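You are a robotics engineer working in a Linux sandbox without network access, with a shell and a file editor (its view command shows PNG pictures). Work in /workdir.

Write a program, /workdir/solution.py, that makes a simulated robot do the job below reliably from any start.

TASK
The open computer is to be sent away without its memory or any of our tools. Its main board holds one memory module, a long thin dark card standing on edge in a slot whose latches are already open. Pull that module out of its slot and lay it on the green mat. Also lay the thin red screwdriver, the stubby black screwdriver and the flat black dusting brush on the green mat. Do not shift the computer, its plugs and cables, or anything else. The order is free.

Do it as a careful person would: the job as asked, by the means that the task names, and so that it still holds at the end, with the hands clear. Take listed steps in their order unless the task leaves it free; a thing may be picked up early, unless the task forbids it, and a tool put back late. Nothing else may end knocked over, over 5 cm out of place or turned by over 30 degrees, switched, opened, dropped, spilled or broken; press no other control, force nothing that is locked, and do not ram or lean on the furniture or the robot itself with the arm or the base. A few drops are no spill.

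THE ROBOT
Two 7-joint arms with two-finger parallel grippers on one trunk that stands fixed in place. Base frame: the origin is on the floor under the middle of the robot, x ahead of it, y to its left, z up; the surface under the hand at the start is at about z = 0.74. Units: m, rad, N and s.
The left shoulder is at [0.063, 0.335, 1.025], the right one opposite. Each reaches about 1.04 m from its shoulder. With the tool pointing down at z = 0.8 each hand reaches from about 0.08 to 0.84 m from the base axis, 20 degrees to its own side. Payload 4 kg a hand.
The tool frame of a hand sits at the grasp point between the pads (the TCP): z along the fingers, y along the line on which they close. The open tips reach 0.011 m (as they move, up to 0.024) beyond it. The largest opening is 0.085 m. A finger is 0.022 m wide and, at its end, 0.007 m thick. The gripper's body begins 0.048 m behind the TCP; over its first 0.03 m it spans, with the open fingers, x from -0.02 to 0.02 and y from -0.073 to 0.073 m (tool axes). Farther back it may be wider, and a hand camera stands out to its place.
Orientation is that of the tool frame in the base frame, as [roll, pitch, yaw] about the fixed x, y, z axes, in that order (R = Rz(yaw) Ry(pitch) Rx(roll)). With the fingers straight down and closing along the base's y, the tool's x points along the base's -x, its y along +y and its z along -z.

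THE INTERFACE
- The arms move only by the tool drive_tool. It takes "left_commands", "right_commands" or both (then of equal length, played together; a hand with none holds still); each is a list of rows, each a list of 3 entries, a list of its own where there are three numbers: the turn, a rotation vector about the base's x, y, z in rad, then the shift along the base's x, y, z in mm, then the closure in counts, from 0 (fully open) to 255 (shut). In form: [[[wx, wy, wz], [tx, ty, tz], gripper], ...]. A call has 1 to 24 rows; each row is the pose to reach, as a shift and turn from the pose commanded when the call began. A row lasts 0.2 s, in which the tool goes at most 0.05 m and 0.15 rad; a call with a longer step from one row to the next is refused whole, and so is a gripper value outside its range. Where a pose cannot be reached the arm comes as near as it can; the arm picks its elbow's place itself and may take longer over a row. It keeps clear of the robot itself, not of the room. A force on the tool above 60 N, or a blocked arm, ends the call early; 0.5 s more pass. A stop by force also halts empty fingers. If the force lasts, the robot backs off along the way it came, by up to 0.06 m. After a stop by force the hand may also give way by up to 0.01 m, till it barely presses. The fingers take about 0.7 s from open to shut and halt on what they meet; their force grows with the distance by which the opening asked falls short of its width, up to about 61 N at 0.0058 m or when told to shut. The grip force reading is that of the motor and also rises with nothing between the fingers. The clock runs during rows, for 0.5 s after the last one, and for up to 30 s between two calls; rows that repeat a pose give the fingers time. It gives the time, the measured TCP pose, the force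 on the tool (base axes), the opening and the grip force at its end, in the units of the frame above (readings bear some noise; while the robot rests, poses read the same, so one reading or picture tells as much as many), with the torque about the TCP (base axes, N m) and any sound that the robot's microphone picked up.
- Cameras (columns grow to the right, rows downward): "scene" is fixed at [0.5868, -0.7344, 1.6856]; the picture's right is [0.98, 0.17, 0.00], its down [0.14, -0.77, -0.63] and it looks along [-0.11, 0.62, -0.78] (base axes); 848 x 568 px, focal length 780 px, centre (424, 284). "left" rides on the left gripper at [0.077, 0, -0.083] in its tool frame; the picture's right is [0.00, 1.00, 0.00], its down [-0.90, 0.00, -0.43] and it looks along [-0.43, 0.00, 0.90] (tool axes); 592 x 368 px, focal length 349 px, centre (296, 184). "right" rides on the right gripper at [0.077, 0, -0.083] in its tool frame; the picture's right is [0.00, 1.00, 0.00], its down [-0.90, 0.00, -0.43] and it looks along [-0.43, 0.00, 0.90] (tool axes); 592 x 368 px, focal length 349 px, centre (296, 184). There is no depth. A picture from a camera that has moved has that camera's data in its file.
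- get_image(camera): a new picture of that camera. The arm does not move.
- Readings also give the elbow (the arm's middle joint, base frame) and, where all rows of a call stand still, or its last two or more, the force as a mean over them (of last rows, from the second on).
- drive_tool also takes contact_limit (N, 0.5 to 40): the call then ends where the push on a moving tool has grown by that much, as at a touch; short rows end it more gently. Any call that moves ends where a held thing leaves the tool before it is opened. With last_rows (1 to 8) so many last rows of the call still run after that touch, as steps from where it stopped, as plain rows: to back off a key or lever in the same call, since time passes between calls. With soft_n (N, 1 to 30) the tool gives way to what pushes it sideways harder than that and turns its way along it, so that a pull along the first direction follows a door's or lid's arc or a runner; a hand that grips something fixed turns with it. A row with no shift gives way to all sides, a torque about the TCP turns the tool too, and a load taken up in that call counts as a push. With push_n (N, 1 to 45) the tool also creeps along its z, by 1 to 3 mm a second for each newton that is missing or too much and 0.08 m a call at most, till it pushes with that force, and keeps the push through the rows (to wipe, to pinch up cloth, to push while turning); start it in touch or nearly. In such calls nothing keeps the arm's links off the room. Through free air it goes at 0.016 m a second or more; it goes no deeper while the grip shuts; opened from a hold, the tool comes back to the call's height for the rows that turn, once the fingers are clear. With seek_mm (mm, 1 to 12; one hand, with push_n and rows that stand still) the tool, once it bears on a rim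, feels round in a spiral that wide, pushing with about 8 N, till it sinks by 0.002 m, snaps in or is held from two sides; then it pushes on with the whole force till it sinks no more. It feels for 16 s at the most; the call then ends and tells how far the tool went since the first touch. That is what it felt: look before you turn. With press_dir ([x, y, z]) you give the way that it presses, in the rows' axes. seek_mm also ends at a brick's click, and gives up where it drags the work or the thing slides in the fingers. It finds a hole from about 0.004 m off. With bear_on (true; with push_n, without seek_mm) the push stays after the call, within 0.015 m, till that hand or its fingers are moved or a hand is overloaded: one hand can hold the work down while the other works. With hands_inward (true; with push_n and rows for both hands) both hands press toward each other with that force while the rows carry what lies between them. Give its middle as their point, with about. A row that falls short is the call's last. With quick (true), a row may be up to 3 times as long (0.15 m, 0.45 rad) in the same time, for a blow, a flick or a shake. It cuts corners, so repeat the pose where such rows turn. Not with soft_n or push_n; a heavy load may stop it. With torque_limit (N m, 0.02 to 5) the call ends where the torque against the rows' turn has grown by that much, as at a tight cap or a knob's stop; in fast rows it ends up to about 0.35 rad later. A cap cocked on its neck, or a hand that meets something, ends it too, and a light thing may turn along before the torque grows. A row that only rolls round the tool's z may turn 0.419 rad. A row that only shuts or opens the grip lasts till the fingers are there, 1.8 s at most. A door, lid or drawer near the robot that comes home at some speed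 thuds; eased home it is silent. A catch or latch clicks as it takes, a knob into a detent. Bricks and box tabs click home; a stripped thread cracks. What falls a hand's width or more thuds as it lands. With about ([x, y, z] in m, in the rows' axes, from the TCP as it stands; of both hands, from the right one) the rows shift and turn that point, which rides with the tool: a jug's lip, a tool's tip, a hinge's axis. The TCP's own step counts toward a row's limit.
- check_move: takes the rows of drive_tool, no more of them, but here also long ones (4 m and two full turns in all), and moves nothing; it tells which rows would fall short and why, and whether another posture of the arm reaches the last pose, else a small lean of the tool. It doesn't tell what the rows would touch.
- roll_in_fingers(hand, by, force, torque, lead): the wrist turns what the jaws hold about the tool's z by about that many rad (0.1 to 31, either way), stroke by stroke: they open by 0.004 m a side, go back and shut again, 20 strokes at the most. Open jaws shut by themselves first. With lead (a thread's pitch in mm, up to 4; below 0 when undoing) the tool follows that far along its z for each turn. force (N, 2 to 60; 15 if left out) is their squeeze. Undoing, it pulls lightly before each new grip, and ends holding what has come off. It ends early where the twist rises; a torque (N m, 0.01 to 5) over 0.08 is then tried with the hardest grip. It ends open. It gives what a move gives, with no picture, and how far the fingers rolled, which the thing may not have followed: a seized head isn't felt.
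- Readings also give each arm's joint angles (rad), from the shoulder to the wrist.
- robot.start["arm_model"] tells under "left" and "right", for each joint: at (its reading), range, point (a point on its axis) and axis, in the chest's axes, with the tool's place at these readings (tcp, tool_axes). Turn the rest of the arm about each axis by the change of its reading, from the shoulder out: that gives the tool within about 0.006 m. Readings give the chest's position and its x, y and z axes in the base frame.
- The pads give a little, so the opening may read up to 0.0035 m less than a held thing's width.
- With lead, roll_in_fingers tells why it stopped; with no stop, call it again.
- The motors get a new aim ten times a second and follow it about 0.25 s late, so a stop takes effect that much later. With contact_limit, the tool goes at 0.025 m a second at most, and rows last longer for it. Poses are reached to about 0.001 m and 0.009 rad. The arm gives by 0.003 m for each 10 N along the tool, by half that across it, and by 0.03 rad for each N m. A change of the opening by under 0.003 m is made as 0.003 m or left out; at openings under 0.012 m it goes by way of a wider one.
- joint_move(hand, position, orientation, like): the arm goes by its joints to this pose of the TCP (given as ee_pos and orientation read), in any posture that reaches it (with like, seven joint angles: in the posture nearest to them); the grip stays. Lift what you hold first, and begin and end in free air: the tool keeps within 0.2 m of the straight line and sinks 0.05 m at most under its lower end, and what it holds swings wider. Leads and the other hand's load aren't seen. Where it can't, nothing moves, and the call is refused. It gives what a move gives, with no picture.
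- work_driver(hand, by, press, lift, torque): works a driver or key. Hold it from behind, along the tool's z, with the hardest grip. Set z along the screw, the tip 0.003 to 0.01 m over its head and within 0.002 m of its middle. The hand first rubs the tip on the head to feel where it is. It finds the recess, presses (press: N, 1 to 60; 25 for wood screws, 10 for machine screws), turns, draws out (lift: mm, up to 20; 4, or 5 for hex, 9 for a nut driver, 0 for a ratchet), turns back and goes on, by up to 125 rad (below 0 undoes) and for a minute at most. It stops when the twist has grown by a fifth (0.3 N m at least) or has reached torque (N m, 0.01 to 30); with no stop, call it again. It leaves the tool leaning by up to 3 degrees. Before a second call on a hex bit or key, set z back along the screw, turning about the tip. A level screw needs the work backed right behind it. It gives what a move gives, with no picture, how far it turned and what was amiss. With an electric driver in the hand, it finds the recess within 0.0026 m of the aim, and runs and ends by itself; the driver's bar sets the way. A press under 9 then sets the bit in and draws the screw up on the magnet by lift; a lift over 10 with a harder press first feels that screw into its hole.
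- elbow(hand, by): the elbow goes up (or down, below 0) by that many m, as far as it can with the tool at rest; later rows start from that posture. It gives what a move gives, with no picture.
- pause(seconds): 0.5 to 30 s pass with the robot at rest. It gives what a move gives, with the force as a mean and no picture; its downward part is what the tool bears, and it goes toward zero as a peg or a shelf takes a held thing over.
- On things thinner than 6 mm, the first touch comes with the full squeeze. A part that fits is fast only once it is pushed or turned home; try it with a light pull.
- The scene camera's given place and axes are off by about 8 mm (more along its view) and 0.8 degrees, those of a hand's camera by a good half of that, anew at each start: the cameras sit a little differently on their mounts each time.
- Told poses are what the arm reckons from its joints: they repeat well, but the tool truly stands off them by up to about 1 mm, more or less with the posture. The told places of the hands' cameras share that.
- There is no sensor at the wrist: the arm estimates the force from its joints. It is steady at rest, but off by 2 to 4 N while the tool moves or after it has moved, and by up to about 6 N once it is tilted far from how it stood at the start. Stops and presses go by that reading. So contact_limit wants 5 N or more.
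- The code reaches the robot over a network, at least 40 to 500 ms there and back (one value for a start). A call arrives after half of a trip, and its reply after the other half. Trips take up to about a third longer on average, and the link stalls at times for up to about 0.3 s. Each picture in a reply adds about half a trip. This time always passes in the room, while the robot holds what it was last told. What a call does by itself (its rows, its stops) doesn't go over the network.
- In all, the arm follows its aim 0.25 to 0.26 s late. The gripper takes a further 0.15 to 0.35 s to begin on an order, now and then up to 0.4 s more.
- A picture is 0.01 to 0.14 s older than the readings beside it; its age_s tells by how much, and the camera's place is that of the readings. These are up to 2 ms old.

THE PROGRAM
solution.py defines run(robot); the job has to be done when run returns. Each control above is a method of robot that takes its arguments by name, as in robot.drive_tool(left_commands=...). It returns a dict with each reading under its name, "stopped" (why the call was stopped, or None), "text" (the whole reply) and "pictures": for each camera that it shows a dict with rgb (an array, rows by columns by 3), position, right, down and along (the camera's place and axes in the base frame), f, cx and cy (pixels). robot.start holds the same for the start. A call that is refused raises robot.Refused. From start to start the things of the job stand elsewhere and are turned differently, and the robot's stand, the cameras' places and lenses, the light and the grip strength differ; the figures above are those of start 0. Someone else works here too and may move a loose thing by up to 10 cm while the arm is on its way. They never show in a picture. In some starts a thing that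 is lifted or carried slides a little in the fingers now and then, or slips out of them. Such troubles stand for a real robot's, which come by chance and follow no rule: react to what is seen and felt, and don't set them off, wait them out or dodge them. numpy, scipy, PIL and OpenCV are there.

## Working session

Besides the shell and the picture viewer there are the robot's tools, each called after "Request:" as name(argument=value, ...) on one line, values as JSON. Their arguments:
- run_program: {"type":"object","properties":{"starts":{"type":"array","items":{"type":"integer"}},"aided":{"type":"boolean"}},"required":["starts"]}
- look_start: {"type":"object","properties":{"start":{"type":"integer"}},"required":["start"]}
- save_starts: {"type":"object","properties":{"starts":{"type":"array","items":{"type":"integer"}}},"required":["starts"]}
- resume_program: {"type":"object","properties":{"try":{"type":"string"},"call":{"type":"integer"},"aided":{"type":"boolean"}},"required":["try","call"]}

Start 0 reads:
time: 0.0
left_ee_pos: [0.5433, 0.0201, 1.0844]
left_orientation: [-3.14, 0.002, -3.141]
left_ft_force: [0.0, 0.0, 0.0]
left_wrist_torque: [0.0, 0.0, 0.0]
left_opening: 0.0851
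left_gripper_force: 0.0
left_joint angles: [0.497, 0.681, -0.185, 0.768, 0.117, 1.698, 2.515]
left_elbow: [0.294, 0.209, 1.352]
right_ee_pos: [0.3685, -0.2748, 1.1971]
right_orientation: [-3.141, 0.0, -3.142]
right_ft_force: [0.0, 0.0, 0.0]
right_wrist_torque: [0.0, 0.0, 0.0]
right_opening: 0.0851
right_gripper_force: 0.1
right_joint angles: [1.822, -0.199, 1.379, 1.391, 0.199, 1.785, 2.737]
right_elbow: [0.0889, -0.4021, 1.439]
chest position: [-0.0, 0.0, 1.0248]
chest axes: [[1.0, 0.0, 0.0], [0.0, 1.0, 0.0], [0.0, 0.0, 1.0]]
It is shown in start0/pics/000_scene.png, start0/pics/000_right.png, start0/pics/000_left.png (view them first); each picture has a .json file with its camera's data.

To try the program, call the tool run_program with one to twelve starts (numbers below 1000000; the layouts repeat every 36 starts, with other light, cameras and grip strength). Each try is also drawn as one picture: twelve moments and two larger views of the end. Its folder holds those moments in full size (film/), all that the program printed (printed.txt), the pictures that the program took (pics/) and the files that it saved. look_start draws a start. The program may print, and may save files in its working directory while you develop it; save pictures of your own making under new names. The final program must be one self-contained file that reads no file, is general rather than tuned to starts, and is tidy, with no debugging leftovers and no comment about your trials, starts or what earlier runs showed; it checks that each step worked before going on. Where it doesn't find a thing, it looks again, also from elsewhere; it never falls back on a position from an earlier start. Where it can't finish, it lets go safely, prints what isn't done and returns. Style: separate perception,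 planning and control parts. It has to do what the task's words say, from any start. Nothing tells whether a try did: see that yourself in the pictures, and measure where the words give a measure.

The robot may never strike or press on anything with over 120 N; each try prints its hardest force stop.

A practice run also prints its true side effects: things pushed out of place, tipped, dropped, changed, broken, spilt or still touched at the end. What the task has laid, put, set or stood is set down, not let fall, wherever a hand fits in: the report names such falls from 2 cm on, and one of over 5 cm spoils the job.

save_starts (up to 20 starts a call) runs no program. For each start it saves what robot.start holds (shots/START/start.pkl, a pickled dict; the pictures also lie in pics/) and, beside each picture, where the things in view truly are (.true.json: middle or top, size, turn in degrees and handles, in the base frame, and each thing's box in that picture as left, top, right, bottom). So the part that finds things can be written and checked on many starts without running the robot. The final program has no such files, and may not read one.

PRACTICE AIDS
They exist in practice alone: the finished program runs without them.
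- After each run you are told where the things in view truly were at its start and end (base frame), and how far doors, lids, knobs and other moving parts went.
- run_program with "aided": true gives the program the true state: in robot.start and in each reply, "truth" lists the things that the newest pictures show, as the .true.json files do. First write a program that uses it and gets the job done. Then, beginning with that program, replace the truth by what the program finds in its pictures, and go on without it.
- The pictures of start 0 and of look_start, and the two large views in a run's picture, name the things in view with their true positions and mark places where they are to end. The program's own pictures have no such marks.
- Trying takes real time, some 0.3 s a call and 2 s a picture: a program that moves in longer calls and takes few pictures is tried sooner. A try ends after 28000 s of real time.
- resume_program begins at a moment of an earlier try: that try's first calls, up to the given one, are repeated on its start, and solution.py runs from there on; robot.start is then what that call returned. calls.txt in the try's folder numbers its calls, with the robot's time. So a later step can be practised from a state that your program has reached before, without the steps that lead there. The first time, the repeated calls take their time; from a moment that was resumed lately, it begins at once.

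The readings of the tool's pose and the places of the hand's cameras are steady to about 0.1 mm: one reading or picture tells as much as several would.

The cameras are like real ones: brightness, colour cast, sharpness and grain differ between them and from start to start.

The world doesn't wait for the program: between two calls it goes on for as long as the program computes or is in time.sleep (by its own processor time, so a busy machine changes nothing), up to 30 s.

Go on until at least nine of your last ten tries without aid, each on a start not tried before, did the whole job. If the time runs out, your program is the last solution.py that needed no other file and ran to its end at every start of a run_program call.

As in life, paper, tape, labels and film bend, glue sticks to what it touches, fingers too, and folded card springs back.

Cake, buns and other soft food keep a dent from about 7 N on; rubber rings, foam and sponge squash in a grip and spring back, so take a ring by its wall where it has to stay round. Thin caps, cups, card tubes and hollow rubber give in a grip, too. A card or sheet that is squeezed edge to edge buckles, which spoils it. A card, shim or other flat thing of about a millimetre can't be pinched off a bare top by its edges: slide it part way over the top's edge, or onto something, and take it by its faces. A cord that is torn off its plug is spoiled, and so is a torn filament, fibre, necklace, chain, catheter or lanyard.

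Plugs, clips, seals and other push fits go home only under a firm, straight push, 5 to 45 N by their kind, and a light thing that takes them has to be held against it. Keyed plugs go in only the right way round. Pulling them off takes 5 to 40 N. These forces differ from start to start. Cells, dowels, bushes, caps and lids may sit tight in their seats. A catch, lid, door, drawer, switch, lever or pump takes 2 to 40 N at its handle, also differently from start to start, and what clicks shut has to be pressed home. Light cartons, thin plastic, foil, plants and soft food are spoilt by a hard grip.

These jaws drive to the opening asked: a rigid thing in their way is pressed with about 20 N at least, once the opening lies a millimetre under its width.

```bash
cd /workdir; ls -laR . | head -50; cat start0/pics/*.json; nproc; free -g; python3 -c "import cv2, scipy, numpy; print(cv2.__version__, scipy.__version__, numpy.__version__)"; pip list 2>/dev/null
```

```text
.:
total 16
drwxr-xr-x  4 agent agent 4096 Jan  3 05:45 .
drwxr-xr-x 22 root  root  4096 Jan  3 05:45 ..
drwxr-xr-x  2 agent agent 4096 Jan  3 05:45 pics
drwxr-xr-x  3 agent agent 4096 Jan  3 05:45 start0

./pics:
total 8
drwxr-xr-x 2 agent agent 4096 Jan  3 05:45 .
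drwxr-xr-x 4 agent agent 4096 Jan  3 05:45 ..

./start0:
total 12
drwxr-xr-x 3 agent agent 4096 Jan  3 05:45 .
drwxr-xr-x 4 agent agent 4096 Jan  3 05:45 ..
drwxr-xr-x 2 agent agent 4096 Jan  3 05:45 pics

./start0/pics:
total 1432
drwxr-xr-x 2 agent agent   4096 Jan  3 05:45 .
drwxr-xr-x 3 agent agent   4096 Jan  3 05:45 ..
-rw-r--r-- 1 agent agent    197 Jan  1  1970 000_left.json
-rw-r--r-- 1 agent agent 330770 Jan  1  1970 000_left.png
-rw-r--r-- 1 agent agent    194 Jan  1  1970 000_right.json
-rw-r--r-- 1 agent agent 347093 Jan  1  1970 000_right.png
-rw-r--r-- 1 agent agent    197 Jan  1  1970 000_scene.json
-rw-r--r-- 1 agent agent 765951 Jan  1  1970 000_scene.png
{"position": [0.4671, 0.0214, 1.1681], "right": [-0.0001, 1.0, -0.0014], "down": [0.9026, 0.0007, 0.4304], "along": [0.4304, -0.0012, -0.9026], "f": 349.3, "cx": 296.0, "cy": 184.0, "age_s": 0.045}{"position": [0.2918, -0.2763, 1.2794], "right": [-0.001, 1.0, -0.0006], "down": [0.9035, 0.0012, 0.4286], "along": [0.4286, -0.0, -0.9035], "f": 349.3, "cx": 296.0, "cy": 184.0, "age_s": 0.015}{"position": [0.5868, -0.7344, 1.6856], "right": [0.9849, 0.1731, 0.0], "down": [0.135, -0.7681, -0.6259], "along": [-0.1084, 0.6164, -0.7799], "f": 780.3, "cx": 424.0, "cy": 284.0, "age_s": 0.111}2
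               total        used        free      shared  buff/cache   available
Mem:               3           0           3           0           0           3
Swap:              0           0           0
4.12.0 1.16.1 2.3.5
```

View /workdir/start0/pics/000_scene.png

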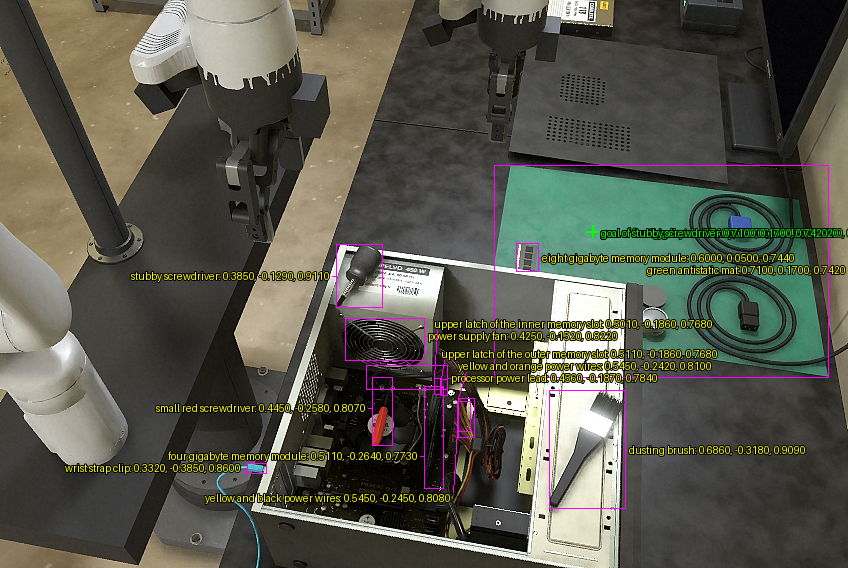

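View /workdir/start0/pics/000_right.png

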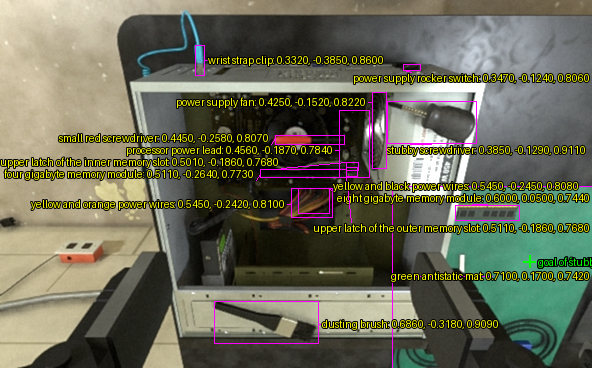

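View /workdir/start0/pics/000_left.png

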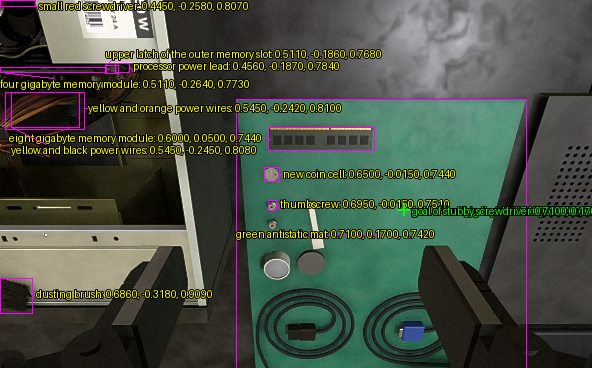

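Request:
save_starts(starts=[0,1,2,3,4,5,6,7,8,9,10,11,12,13,14,15,16,17,18,19])

```text
shots/0: start.pkl, pics/000_scene.true.json, pics/000_right.true.json, pics/000_left.true.json
shots/1: start.pkl, pics/000_scene.true.json, pics/000_right.true.json, pics/000_left.true.json
shots/2: start.pkl, pics/000_scene.true.json, pics/000_right.true.json, pics/000_left.true.json
shots/3: start.pkl, pics/000_scene.true.json, pics/000_right.true.json, pics/000_left.true.json
shots/4: start.pkl, pics/000_scene.true.json, pics/000_right.true.json, pics/000_left.true.json
shots/5: start.pkl, pics/000_scene.true.json, pics/000_right.true.json, pics/000_left.true.json
shots/6: start.pkl, pics/000_scene.true.json, pics/000_right.true.json, pics/000_left.true.json
shots/7: start.pkl, pics/000_scene.true.json, pics/000_right.true.json, pics/000_left.true.json
shots/8: start.pkl, pics/000_scene.true.json, pics/000_right.true.json, pics/000_left.true.json
shots/9: start.pkl, pics/000_scene.true.json, pics/000_right.true.json, pics/000_left.true.json
shots/10: start.pkl, pics/000_scene.true.json, pics/000_right.true.json, pics/000_left.true.json
shots/11: start.pkl, pics/000_scene.true.json, pics/000_right.true.json, pics/000_left.true.json
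shots/12: start.pkl, pics/000_scene.true.json, pics/000_right.true.json, pics/000_left.true.json
shots/13: start.pkl, pics/000_scene.true.json, pics/000_right.true.json, pics/000_left.true.json
shots/14: start.pkl, pics/000_scene.true.json, pics/000_right.true.json, pics/000_left.true.json
shots/15: start.pkl, pics/000_scene.true.json, pics/000_right.true.json, pics/000_left.true.json
shots/16: start.pkl, pics/000_scene.true.json, pics/000_right.true.json, pics/000_left.true.json
shots/17: start.pkl, pics/000_scene.true.json, pics/000_right.true.json, pics/000_left.true.json
shots/18: start.pkl, pics/000_scene.true.json, pics/000_right.true.json, pics/000_left.true.json
shots/19: start.pkl, pics/000_scene.true.json, pics/000_right.true.json, pics/000_left.true.json
```

```bash
cd /workdir; mkdir -p dev; cat > dev/summ.py <<'E'
import json,pickle,glob,os,sys
import numpy as np
S=sorted(int(s) for s in os.listdir('shots'))
for name in ['four gigabyte memory module','green antistatic mat','small red screwdriver','dusting brush','stubby screwdriver','eight gigabyte memory module','power supply fan','new coin cell']:
    print(name)
    for s in S:
        t=json.load(open(f'shots/{s}/pics/000_scene.true.json'))['things']
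        for x in t:
            if x['name']==name: print(' ',s,{k:v for k,v in x.items() if k not in('name','box','moves','shut_open')})
names=set()
for s in S:
    d=pickle.load(open(f'shots/{s}/start.pkl','rb'))
    print(s,d['left_ee_pos'],d['right_ee_pos'],d['chest position'],d['pictures']['scene']['position'],d['pictures']['scene']['along'],[d['pictures'][c]['f'] for c in d['pictures']])
    for x in json.load(open(f'shots/{s}/pics/000_scene.true.json'))['things']: names.add(x['name'])
print(names)
E
python3 dev/summ.py
cat > dev/mont.py <<'E'
import pickle,sys,cv2,numpy as np
cam=sys.argv[1]; out=sys.argv[2]; cols=int(sys.argv[3]); S=[int(a) for a in sys.argv[4:]]
ims=[]
for s in S:
    d=pickle.load(open(f'shots/{s}/start.pkl','rb')); im=d['pictures'][cam]['rgb'][:,:,::-1].copy()
    cv2.putText(im,str(s),(5,20),0,0.7,(0,255,255),2); ims.append(im)
while len(ims)%cols: ims.append(ims[0]*0)
cv2.imwrite(out,np.vstack([np.hstack(ims[i:i+cols]) for i in range(0,len(ims),cols)]))
E
python3 dev/mont.py scene dev/a.png 2 0 1 2 3 4 5;  python3 dev/mont.py right dev/b.png 3 0 1 2 3 4 5 6 7 8 9 10 11; python3 dev/mont.py left dev/c.png 3 0 1 2 3 4 5 6 7 8 9 10 11
```

```text
four gigabyte memory module
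  0 {'centre': [0.511, -0.264, 0.773], 'size': [0.003, 0.133, 0.03], 'yaw': 0.0, 'tilt': 0, 'foot_top_z': [0.758, 0.788]}
  1 {'centre': [0.461, -0.214, 0.773], 'size': [0.003, 0.133, 0.03], 'yaw': 0.0, 'tilt': 0, 'foot_top_z': [0.758, 0.788]}
  2 {'centre': [0.461, -0.214, 0.773], 'size': [0.003, 0.133, 0.03], 'yaw': 0.0, 'tilt': 0, 'foot_top_z': [0.758, 0.788]}
  3 {'centre': [0.411, -0.214, 0.773], 'size': [0.003, 0.133, 0.03], 'yaw': 0.0, 'tilt': 0, 'foot_top_z': [0.758, 0.788]}
  4 {'centre': [0.461, -0.214, 0.773], 'size': [0.003, 0.133, 0.03], 'yaw': 0.0, 'tilt': 0, 'foot_top_z': [0.758, 0.788]}
  5 {'centre': [0.511, -0.213, 0.773], 'size': [0.003, 0.133, 0.03], 'yaw': 0.0, 'tilt': 0, 'foot_top_z': [0.758, 0.788]}
  6 {'centre': [0.511, -0.214, 0.773], 'size': [0.003, 0.133, 0.03], 'yaw': 0.0, 'tilt': 0, 'foot_top_z': [0.758, 0.788]}
  7 {'centre': [0.461, -0.214, 0.773], 'size': [0.003, 0.133, 0.03], 'yaw': 0.0, 'tilt': 0, 'foot_top_z': [0.758, 0.788]}
  8 {'centre': [0.511, -0.214, 0.773], 'size': [0.003, 0.133, 0.03], 'yaw': 0.0, 'tilt': 0, 'foot_top_z': [0.758, 0.788]}
  9 {'centre': [0.411, -0.214, 0.773], 'size': [0.003, 0.133, 0.03], 'yaw': 0.0, 'tilt': 0, 'foot_top_z': [0.758, 0.788]}
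  10 {'centre': [0.411, -0.214, 0.773], 'size': [0.003, 0.133, 0.03], 'yaw': 0.0, 'tilt': 0, 'foot_top_z': [0.758, 0.788]}
  11 {'centre': [0.461, -0.214, 0.773], 'size': [0.003, 0.133, 0.03], 'yaw': 0.0, 'tilt': 0, 'foot_top_z': [0.758, 0.788]}
  12 {'centre': [0.461, -0.164, 0.773], 'size': [0.003, 0.133, 0.03], 'yaw': 0.0, 'tilt': 0, 'foot_top_z': [0.758, 0.788]}
  13 {'centre': [0.511, -0.264, 0.773], 'size': [0.003, 0.133, 0.03], 'yaw': 0.0, 'tilt': 0, 'foot_top_z': [0.758, 0.788]}
  14 {'centre': [0.461, -0.164, 0.773], 'size': [0.003, 0.133, 0.03], 'yaw': 0.0, 'tilt': 0, 'foot_top_z': [0.758, 0.788]}
  15 {'centre': [0.461, -0.264, 0.773], 'size': [0.003, 0.133, 0.03], 'yaw': 0.0, 'tilt': 0, 'foot_top_z': [0.758, 0.788]}
  16 {'centre': [0.461, -0.214, 0.773], 'size': [0.003, 0.133, 0.03], 'yaw': 0.0, 'tilt': 0, 'foot_top_z': [0.758, 0.788]}
  17 {'centre': [0.411, -0.263, 0.773], 'size': [0.003, 0.133, 0.03], 'yaw': 0.0, 'tilt': 0, 'foot_top_z': [0.758, 0.788]}
  18 {'centre': [0.461, -0.214, 0.773], 'size': [0.003, 0.133, 0.03], 'yaw': 0.0, 'tilt': 0, 'foot_top_z': [0.758, 0.788]}
  19 {'centre': [0.461, -0.213, 0.773], 'size': [0.003, 0.133, 0.03], 'yaw': 0.0, 'tilt': 0, 'foot_top_z': [0.758, 0.788]}
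green antistatic mat
  0 {'top': [0.71, 0.17, 0.742], 'size': [0.26, 0.24], 'yaw': 0.0}
  1 {'top': [0.66, 0.22, 0.742], 'size': [0.26, 0.24], 'yaw': 0.0}
  2 {'top': [0.66, 0.22, 0.742], 'size': [0.26, 0.24], 'yaw': 0.0}
  3 {'top': [0.61, 0.22, 0.742], 'size': [0.26, 0.24], 'yaw': 0.0}
  4 {'top': [0.66, 0.22, 0.742], 'size': [0.26, 0.24], 'yaw': 0.0}
  5 {'top': [0.71, 0.22, 0.742], 'size': [0.26, 0.24], 'yaw': 0.0}
  6 {'top': [0.71, 0.22, 0.742], 'size': [0.26, 0.24], 'yaw': 0.0}
  7 {'top': [0.66, 0.22, 0.742], 'size': [0.26, 0.24], 'yaw': 0.0}
  8 {'top': [0.71, 0.22, 0.742], 'size': [0.26, 0.24], 'yaw': 0.0}
  9 {'top': [0.61, 0.22, 0.742], 'size': [0.26, 0.24], 'yaw': 0.0}
  10 {'top': [0.61, 0.22, 0.742], 'size': [0.26, 0.24], 'yaw': 0.0}
  11 {'top': [0.66, 0.22, 0.742], 'size': [0.26, 0.24], 'yaw': 0.0}
  12 {'top': [0.66, 0.27, 0.742], 'size': [0.26, 0.24], 'yaw': 0.0}
  13 {'top': [0.71, 0.17, 0.742], 'size': [0.26, 0.24], 'yaw': 0.0}
  14 {'top': [0.66, 0.27, 0.742], 'size': [0.26, 0.24], 'yaw': 0.0}
  15 {'top': [0.66, 0.17, 0.742], 'size': [0.26, 0.24], 'yaw': 0.0}
  16 {'top': [0.66, 0.22, 0.742], 'size': [0.26, 0.24], 'yaw': 0.0}
  17 {'top': [0.61, 0.17, 0.742], 'size': [0.26, 0.24], 'yaw': 0.0}
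  18 {'top': [0.66, 0.22, 0.742], 'size': [0.26, 0.24], 'yaw': 0.0}
  19 {'top': [0.66, 0.22, 0.742], 'size': [0.26, 0.24], 'yaw': 0.0}
small red screwdriver
  0 {'centre': [0.445, -0.258, 0.807], 'size': [0.012, 0.095, 0.011], 'yaw': 0.0, 'tilt': 0, 'foot_top_z': [0.802, 0.813]}
  1 {'centre': [0.395, -0.208, 0.807], 'size': [0.012, 0.095, 0.011], 'yaw': 0.0, 'tilt': 0, 'foot_top_z': [0.802, 0.813]}
  2 {'centre': [0.395, -0.208, 0.807], 'size': [0.012, 0.095, 0.011], 'yaw': 0.0, 'tilt': 0, 'foot_top_z': [0.802, 0.813]}
  3 {'centre': [0.345, -0.208, 0.807], 'size': [0.012, 0.095, 0.011], 'yaw': 0.0, 'tilt': 0, 'foot_top_z': [0.802, 0.813]}
  4 {'centre': [0.395, -0.208, 0.807], 'size': [0.012, 0.095, 0.011], 'yaw': 0.0, 'tilt': 0, 'foot_top_z': [0.802, 0.813]}
  5 {'centre': [0.445, -0.208, 0.807], 'size': [0.012, 0.095, 0.011], 'yaw': 0.0, 'tilt': 0, 'foot_top_z': [0.802, 0.813]}
  6 {'centre': [0.445, -0.208, 0.807], 'size': [0.012, 0.095, 0.011], 'yaw': 0.0, 'tilt': 0, 'foot_top_z': [0.802, 0.813]}
  7 {'centre': [0.395, -0.208, 0.807], 'size': [0.012, 0.095, 0.011], 'yaw': 0.0, 'tilt': 0, 'foot_top_z': [0.802, 0.813]}
  8 {'centre': [0.445, -0.208, 0.807], 'size': [0.012, 0.095, 0.011], 'yaw': 0.0, 'tilt': 0, 'foot_top_z': [0.802, 0.813]}
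  9 {'centre': [0.345, -0.208, 0.807], 'size': [0.012, 0.095, 0.011], 'yaw': 0.0, 'tilt': 0, 'foot_top_z': [0.802, 0.813]}
  10 {'centre': [0.345, -0.208, 0.807], 'size': [0.012, 0.095, 0.011], 'yaw': 0.0, 'tilt': 0, 'foot_top_z': [0.802, 0.813]}
  11 {'centre': [0.395, -0.208, 0.807], 'size': [0.012, 0.095, 0.011], 'yaw': 0.0, 'tilt': 0, 'foot_top_z': [0.802, 0.813]}
  12 {'centre': [0.395, -0.158, 0.807], 'size': [0.012, 0.095, 0.011], 'yaw': 0.0, 'tilt': 0, 'foot_top_z': [0.802, 0.813]}
  13 {'centre': [0.445, -0.258, 0.807], 'size': [0.012, 0.095, 0.011], 'yaw': 0.0, 'tilt': 0, 'foot_top_z': [0.802, 0.813]}
  14 {'centre': [0.395, -0.158, 0.807], 'size': [0.012, 0.095, 0.011], 'yaw': 0.0, 'tilt': 0, 'foot_top_z': [0.802, 0.813]}
  15 {'centre': [0.395, -0.258, 0.807], 'size': [0.012, 0.095, 0.011], 'yaw': 0.0, 'tilt': 0, 'foot_top_z': [0.802, 0.813]}
  16 {'centre': [0.395, -0.208, 0.807], 'size': [0.012, 0.095, 0.011], 'yaw': 0.0, 'tilt': 0, 'foot_top_z': [0.802, 0.813]}
  17 {'centre': [0.345, -0.257, 0.807], 'size': [0.012, 0.095, 0.011], 'yaw': 0.0, 'tilt': 0, 'foot_top_z': [0.802, 0.813]}
  18 {'centre': [0.395, -0.208, 0.807], 'size': [0.012, 0.095, 0.011], 'yaw': 0.0, 'tilt': 0, 'foot_top_z': [0.802, 0.813]}
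  19 {'centre': [0.395, -0.208, 0.807], 'size': [0.012, 0.095, 0.011], 'yaw': 0.0, 'tilt': 0, 'foot_top_z': [0.802, 0.813]}
dusting brush
  0 {'centre': [0.686, -0.318, 0.909], 'size': [0.155, 0.032, 0.008], 'yaw': 68.0, 'tilt': 5, 'foot_top_z': [0.903, 0.915]}
  1 {'centre': [0.617, -0.149, 0.907], 'size': [0.155, 0.032, 0.008], 'yaw': 95.0, 'tilt': 0, 'foot_top_z': [0.903, 0.911]}
  2 {'centre': [0.624, -0.134, 0.907], 'size': [0.155, 0.032, 0.008], 'yaw': 115.0, 'tilt': 0, 'foot_top_z': [0.903, 0.911]}
  3 {'centre': [0.598, -0.319, 0.907], 'size': [0.155, 0.032, 0.008], 'yaw': 105.0, 'tilt': 0, 'foot_top_z': [0.903, 0.911]}
  4 {'centre': [0.624, -0.219, 0.907], 'size': [0.155, 0.032, 0.008], 'yaw': -65.0, 'tilt': 0, 'foot_top_z': [0.903, 0.911]}
  5 {'centre': [0.668, -0.307, 0.907], 'size': [0.155, 0.032, 0.008], 'yaw': 76.0, 'tilt': 0, 'foot_top_z': [0.903, 0.911]}
  6 {'centre': [0.678, -0.336, 0.907], 'size': [0.155, 0.032, 0.008], 'yaw': -113.0, 'tilt': 0, 'foot_top_z': [0.903, 0.911]}
  7 {'centre': [0.637, -0.153, 0.907], 'size': [0.155, 0.032, 0.008], 'yaw': -116.0, 'tilt': 0, 'foot_top_z': [0.903, 0.911]}
  8 {'centre': [0.674, -0.248, 0.907], 'size': [0.155, 0.032, 0.008], 'yaw': 83.0, 'tilt': 0, 'foot_top_z': [0.903, 0.911]}
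  9 {'centre': [0.571, -0.238, 0.907], 'size': [0.155, 0.032, 0.008], 'yaw': -92.0, 'tilt': 0, 'foot_top_z': [0.903, 0.911]}
  10 {'centre': [0.59, -0.204, 0.907], 'size': [0.155, 0.032, 0.008], 'yaw': -95.0, 'tilt': 0, 'foot_top_z': [0.903, 0.911]}
  11 {'centre': [0.635, -0.161, 0.907], 'size': [0.155, 0.032, 0.008], 'yaw': -114.0, 'tilt': 0, 'foot_top_z': [0.903, 0.911]}
  12 {'centre': [0.616, -0.056, 0.907], 'size': [0.155, 0.032, 0.008], 'yaw': 95.0, 'tilt': 0, 'foot_top_z': [0.903, 0.911]}
  13 {'centre': [0.68, -0.307, 0.907], 'size': [0.155, 0.032, 0.008], 'yaw': 71.0, 'tilt': 0, 'foot_top_z': [0.903, 0.911]}
  14 {'centre': [0.629, -0.151, 0.907], 'size': [0.155, 0.032, 0.008], 'yaw': -116.0, 'tilt': 0, 'foot_top_z': [0.903, 0.911]}
  15 {'centre': [0.642, -0.298, 0.907], 'size': [0.155, 0.032, 0.008], 'yaw': -77.0, 'tilt': 0, 'foot_top_z': [0.903, 0.911]}
  16 {'centre': [0.611, -0.172, 0.907], 'size': [0.155, 0.032, 0.008], 'yaw': 98.0, 'tilt': 0, 'foot_top_z': [0.903, 0.911]}
  17 {'centre': [0.595, -0.156, 0.908], 'size': [0.155, 0.032, 0.008], 'yaw': -78.0, 'tilt': 0, 'foot_top_z': [0.903, 0.912]}
  18 {'centre': [0.631, -0.115, 0.907], 'size': [0.155, 0.032, 0.008], 'yaw': -111.0, 'tilt': 0, 'foot_top_z': [0.903, 0.911]}
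  19 {'centre': [0.636, -0.228, 0.909], 'size': [0.155, 0.032, 0.008], 'yaw': -57.0, 'tilt': 2, 'foot_top_z': [0.902, 0.915]}
stubby screwdriver
  0 {'centre': [0.385, -0.129, 0.911], 'size': [0.095, 0.036, 0.033], 'yaw': -105.0, 'tilt': 0, 'foot_top_z': [0.895, 0.928], 'handles': [[0.392, -0.104, 0.911]]}
  1 {'centre': [0.37, -0.057, 0.911], 'size': [0.095, 0.036, 0.033], 'yaw': 21.0, 'tilt': 0, 'foot_top_z': [0.895, 0.928], 'handles': [[0.346, -0.066, 0.911]]}
  2 {'centre': [0.371, -0.087, 0.911], 'size': [0.095, 0.036, 0.033], 'yaw': 5.0, 'tilt': 0, 'foot_top_z': [0.895, 0.928], 'handles': [[0.345, -0.089, 0.911]]}
  3 {'centre': [0.33, -0.07, 0.911], 'size': [0.095, 0.036, 0.033], 'yaw': 0.0, 'tilt': 0, 'foot_top_z': [0.895, 0.928], 'handles': [[0.304, -0.07, 0.911]]}
  4 {'centre': [0.391, -0.058, 0.911], 'size': [0.095, 0.036, 0.033], 'yaw': 171.0, 'tilt': 0, 'foot_top_z': [0.895, 0.928], 'handles': [[0.417, -0.062, 0.911]]}
  5 {'centre': [0.413, -0.07, 0.912], 'size': [0.095, 0.036, 0.033], 'yaw': -39.0, 'tilt': 3, 'foot_top_z': [0.894, 0.929], 'handles': [[0.392, -0.054, 0.911]]}
  6 {'centre': [0.43, -0.07, 0.911], 'size': [0.095, 0.036, 0.033], 'yaw': 0.0, 'tilt': 0, 'foot_top_z': [0.895, 0.928], 'handles': [[0.404, -0.07, 0.911]]}
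  7 {'centre': [0.382, -0.086, 0.911], 'size': [0.095, 0.036, 0.033], 'yaw': 39.0, 'tilt': 0, 'foot_top_z': [0.895, 0.928], 'handles': [[0.362, -0.102, 0.911]]}
  8 {'centre': [0.43, -0.07, 0.911], 'size': [0.095, 0.036, 0.033], 'yaw': 0.0, 'tilt': 0, 'foot_top_z': [0.895, 0.928], 'handles': [[0.404, -0.07, 0.911]]}
  9 {'centre': [0.33, -0.07, 0.911], 'size': [0.095, 0.036, 0.033], 'yaw': 0.0, 'tilt': 0, 'foot_top_z': [0.895, 0.928], 'handles': [[0.304, -0.07, 0.911]]}
  10 {'centre': [0.331, -0.058, 0.911], 'size': [0.095, 0.036, 0.033], 'yaw': -165.0, 'tilt': 0, 'foot_top_z': [0.895, 0.928], 'handles': [[0.356, -0.051, 0.911]]}
  11 {'centre': [0.356, -0.054, 0.911], 'size': [0.095, 0.036, 0.033], 'yaw': 166.0, 'tilt': 0, 'foot_top_z': [0.895, 0.928], 'handles': [[0.381, -0.061, 0.911]]}
  12 {'centre': [0.407, -0.017, 0.911], 'size': [0.095, 0.036, 0.033], 'yaw': 5.0, 'tilt': 0, 'foot_top_z': [0.895, 0.928], 'handles': [[0.381, -0.019, 0.911]]}
  13 {'centre': [0.411, -0.148, 0.911], 'size': [0.095, 0.036, 0.033], 'yaw': -10.0, 'tilt': 0, 'foot_top_z': [0.895, 0.928], 'handles': [[0.385, -0.143, 0.911]]}
  14 {'centre': [0.346, -0.023, 0.911], 'size': [0.095, 0.036, 0.033], 'yaw': 134.0, 'tilt': 0, 'foot_top_z': [0.895, 0.928], 'handles': [[0.364, -0.042, 0.911]]}
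  15 {'centre': [0.38, -0.12, 0.911], 'size': [0.095, 0.036, 0.033], 'yaw': 0.0, 'tilt': 0, 'foot_top_z': [0.895, 0.928], 'handles': [[0.354, -0.12, 0.911]]}
  16 {'centre': [0.402, -0.077, 0.911], 'size': [0.095, 0.036, 0.033], 'yaw': 158.0, 'tilt': 0, 'foot_top_z': [0.895, 0.928], 'handles': [[0.426, -0.087, 0.911]]}
  17 {'centre': [0.336, -0.119, 0.911], 'size': [0.095, 0.036, 0.033], 'yaw': 134.0, 'tilt': 0, 'foot_top_z': [0.895, 0.928], 'handles': [[0.354, -0.138, 0.911]]}
  18 {'centre': [0.357, -0.075, 0.911], 'size': [0.095, 0.036, 0.033], 'yaw': -138.0, 'tilt': 0, 'foot_top_z': [0.895, 0.928], 'handles': [[0.376, -0.058, 0.911]]}
  19 {'centre': [0.403, -0.101, 0.911], 'size': [0.095, 0.036, 0.033], 'yaw': 6.0, 'tilt': 0, 'foot_top_z': [0.895, 0.928], 'handles': [[0.377, -0.104, 0.911]]}
eight gigabyte memory module
  0 {'centre': [0.6, 0.05, 0.744], 'size': [0.003, 0.133, 0.03], 'yaw': 2.0, 'tilt': 90, 'foot_top_z': [0.742, 0.745]}
  15 {'centre': [0.55, 0.05, 0.744], 'size': [0.003, 0.133, 0.03], 'yaw': 2.0, 'tilt': 90, 'foot_top_z': [0.742, 0.745]}
  19 {'centre': [0.55, 0.1, 0.744], 'size': [0.003, 0.133, 0.03], 'yaw': 2.0, 'tilt': 90, 'foot_top_z': [0.742, 0.745]}
power supply fan
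  0 {'centre': [0.425, -0.152, 0.822], 'axis': [0.0, 1.0, 0.0], 'pivot': [0.425, -0.15, 0.822], 'now': -0.0}
  1 {'centre': [0.375, -0.102, 0.822], 'axis': [0.0, 1.0, 0.0], 'pivot': [0.375, -0.1, 0.822], 'now': 0.0}
  2 {'centre': [0.375, -0.102, 0.822], 'axis': [0.0, 1.0, 0.0], 'pivot': [0.375, -0.1, 0.822], 'now': -0.0}
  4 {'centre': [0.375, -0.102, 0.822], 'axis': [0.0, 1.0, 0.0], 'pivot': [0.375, -0.1, 0.822], 'now': -0.0}
  5 {'centre': [0.425, -0.102, 0.822], 'axis': [0.0, 1.0, 0.0], 'pivot': [0.425, -0.1, 0.822], 'now': -0.0}
  6 {'centre': [0.425, -0.102, 0.822], 'axis': [0.0, 1.0, 0.0], 'pivot': [0.425, -0.1, 0.822], 'now': -0.0}
  7 {'centre': [0.375, -0.102, 0.822], 'axis': [0.0, 1.0, 0.0], 'pivot': [0.375, -0.1, 0.822], 'now': -0.0}
  8 {'centre': [0.425, -0.102, 0.822], 'axis': [0.0, 1.0, 0.0], 'pivot': [0.425, -0.1, 0.822], 'now': -0.0}
  14 {'centre': [0.375, -0.052, 0.822], 'axis': [0.0, 1.0, 0.0], 'pivot': [0.375, -0.05, 0.822], 'now': -0.0}
  17 {'centre': [0.325, -0.152, 0.822], 'axis': [0.0, 1.0, 0.0], 'pivot': [0.325, -0.15, 0.822], 'now': -0.0}
  18 {'centre': [0.375, -0.102, 0.822], 'axis': [0.0, 1.0, 0.0], 'pivot': [0.375, -0.1, 0.822], 'now': -0.0}
  19 {'centre': [0.375, -0.102, 0.822], 'axis': [0.0, 1.0, 0.0], 'pivot': [0.375, -0.1, 0.822], 'now': -0.0}
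new coin cell
  0 {'centre': [0.65, -0.015, 0.744], 'size': [0.02, 0.02, 0.003], 'yaw': 0.0, 'tilt': 0, 'foot_top_z': [0.742, 0.745]}
  19 {'centre': [0.6, 0.035, 0.744], 'size': [0.02, 0.02, 0.003], 'yaw': 0.0, 'tilt': 0, 'foot_top_z': [0.742, 0.745]}
0 [0.5433, 0.0201, 1.0844] [0.3685, -0.2748, 1.1971] [-0.0, 0.0, 1.0248] [ 0.5868 -0.7344  1.6856] [-0.1084  0.6164 -0.7799] [780.3, 349.3, 349.3]
1 [0.3664, 0.0854, 1.137] [0.3247, -0.1893, 1.1858] [0.0001, 0.0001, 1.0247] [ 0.878  -0.9389  1.751 ] [-0.3198  0.7039 -0.6342] [780.3, 349.3, 349.3]
2 [0.3704, 0.0658, 1.1825] [0.3988, -0.2291, 1.1227] [0.0001, -0.0, 1.025] [0.7067 0.5209 1.7646] [-0.234  -0.4374 -0.8683] [538.7, 349.3, 349.3]
3 [0.3715, 0.0599, 1.1304] [0.4324, -0.3301, 1.1097] [-0.0001, -0.0001, 1.0246] [0.6432 0.6933 1.6194] [-0.24   -0.6366 -0.7329] [511.7, 349.3, 349.3]
4 [0.361, 0.104, 1.1463] [0.3645, -0.2807, 1.194] [0.0001, 0.0, 1.0248] [ 0.8789 -0.452   1.6989] [-0.4197  0.4775 -0.772 ] [727.9, 349.3, 349.3]
5 [0.3658, 0.0898, 1.1635] [0.392, -0.2402, 1.1895] [-0.0, 0.0001, 1.0248] [ 0.7778 -0.8051  1.527 ] [-0.2744  0.7477 -0.6047] [750.4, 349.3, 349.3]
6 [0.4536, 0.075, 1.1128] [0.4379, -0.3222, 1.1147] [0.0, -0.0001, 1.0249] [ 0.8142 -0.786   1.5645] [-0.2907  0.7062 -0.6455] [731.7, 349.3, 349.3]
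7 [0.3639, 0.0959, 1.1462] [0.4027, -0.2205, 1.1462] [0.0, -0.0, 1.0249] [ 0.8715 -0.4102  1.7208] [-0.4038  0.4377 -0.8034] [780.3, 349.3, 349.3]
8 [0.4565, 0.0583, 1.1812] [0.3727, -0.2699, 1.1615] [0.0, 0.0001, 1.0249] [0.6652 0.6443 1.6949] [-0.1789 -0.5735 -0.7995] [544.8, 349.3, 349.3]
9 [0.5398, 0.0613, 1.1284] [0.39, -0.2441, 1.1765] [0.0001, -0.0, 1.0249] [-0.098  -0.3267  1.7309] [ 0.5097  0.2798 -0.8135] [778.1, 349.3, 349.3]
10 [0.5404, 0.054, 1.0837] [0.3895, -0.2439, 1.1063] [-0.0001, -0.0001, 1.025] [ 0.7923 -0.5982  1.5871] [-0.3859  0.6101 -0.692 ] [780.3, 349.3, 349.3]
11 [0.453, 0.0797, 1.1234] [0.4359, -0.3251, 1.1118] [0.0002, 0.0002, 1.0247] [ 0.0715 -0.4117  1.7693] [ 0.3612  0.4076 -0.8387] [759.6, 349.3, 349.3]
12 [0.3599, 0.1084, 1.187] [0.3979, -0.2303, 1.161] [-0.0001, -0.0, 1.0249] [ 0.7613 -0.6856  1.458 ] [-0.3474  0.7525 -0.5595] [747.8, 349.3, 349.3]
13 [0.368, 0.0788, 1.1713] [0.4392, -0.319, 1.1265] [0.0002, -0.0001, 1.0247] [0.8582 0.4851 1.7178] [-0.2744 -0.4847 -0.8305] [525.5, 349.3, 349.3]
14 [0.3653, 0.0902, 1.1637] [0.337, -0.1673, 1.1715] [0.0001, -0.0, 1.0247] [ 0.9119 -0.4601  1.6275] [-0.4521  0.53   -0.7174] [780.3, 349.3, 349.3]
15 [0.54, 0.0607, 1.0839] [0.4084, -0.3595, 1.1305] [0.0001, 0.0001, 1.025] [ 0.8817 -0.9113  1.879 ] [-0.2959  0.6199 -0.7267] [780.3, 349.3, 349.3]
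16 [0.3659, 0.0867, 1.173] [0.4376, -0.3228, 1.1108] [0.0002, -0.0001, 1.0248] [-0.08   -0.443   1.6272] [ 0.5644  0.4109 -0.7159] [780.3, 349.3, 349.3]
17 [0.372, 0.0569, 1.1376] [0.3657, -0.279, 1.1415] [0.0, 0.0002, 1.025] [0.6683 0.4685 1.7535] [-0.2306 -0.4416 -0.8671] [545.6, 349.3, 349.3]
18 [0.4396, 0.1359, 1.1085] [0.3865, -0.2487, 1.1256] [0.0002, 0.0002, 1.025] [ 0.6102 -0.7253  1.5485] [-0.1989  0.7205 -0.6644] [766.9, 349.3, 349.3]
19 [0.4474, 0.1073, 1.1103] [0.319, -0.1986, 1.2121] [0.0001, 0.0001, 1.0248] [ 0.8618 -0.58    1.6117] [-0.3908  0.5791 -0.7155] [780.3, 349.3, 349.3]
{'orange power wires', 'purple and black power wires', 'yellow and orange power wires', 'yellow and black power wires', 'processor cooler', 'power supply rocker switch', 'cooler fan', 'yellow and red power wires', 'upper rear twist pin of the cooler', 'wrist strap clip', 'yellow disk power wires', 'orange and blue power wires', 'red and black power wires', 'new coin cell', 'lower rear twist pin of the cooler', 'power supply fan', 'green antistatic mat', 'wrapped sata cable', 'fitted hard disk', 'lower front twist pin of the cooler', 'upper latch of the outer memory slot', 'disk power plug', 'black and green power wires', 'upper latch of the inner memory slot', 'four gigabyte memory module', 'fan lead', 'data plug at the disk', 'red disk power wires', 'thumbscrew', 'stubby screwdriver', 'black and brown power wires', 'red power wires', 'small red screwdriver', 'eight gigabyte memory module', 'dusting brush', 'processor power lead', 'grey and black power wires'}
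```

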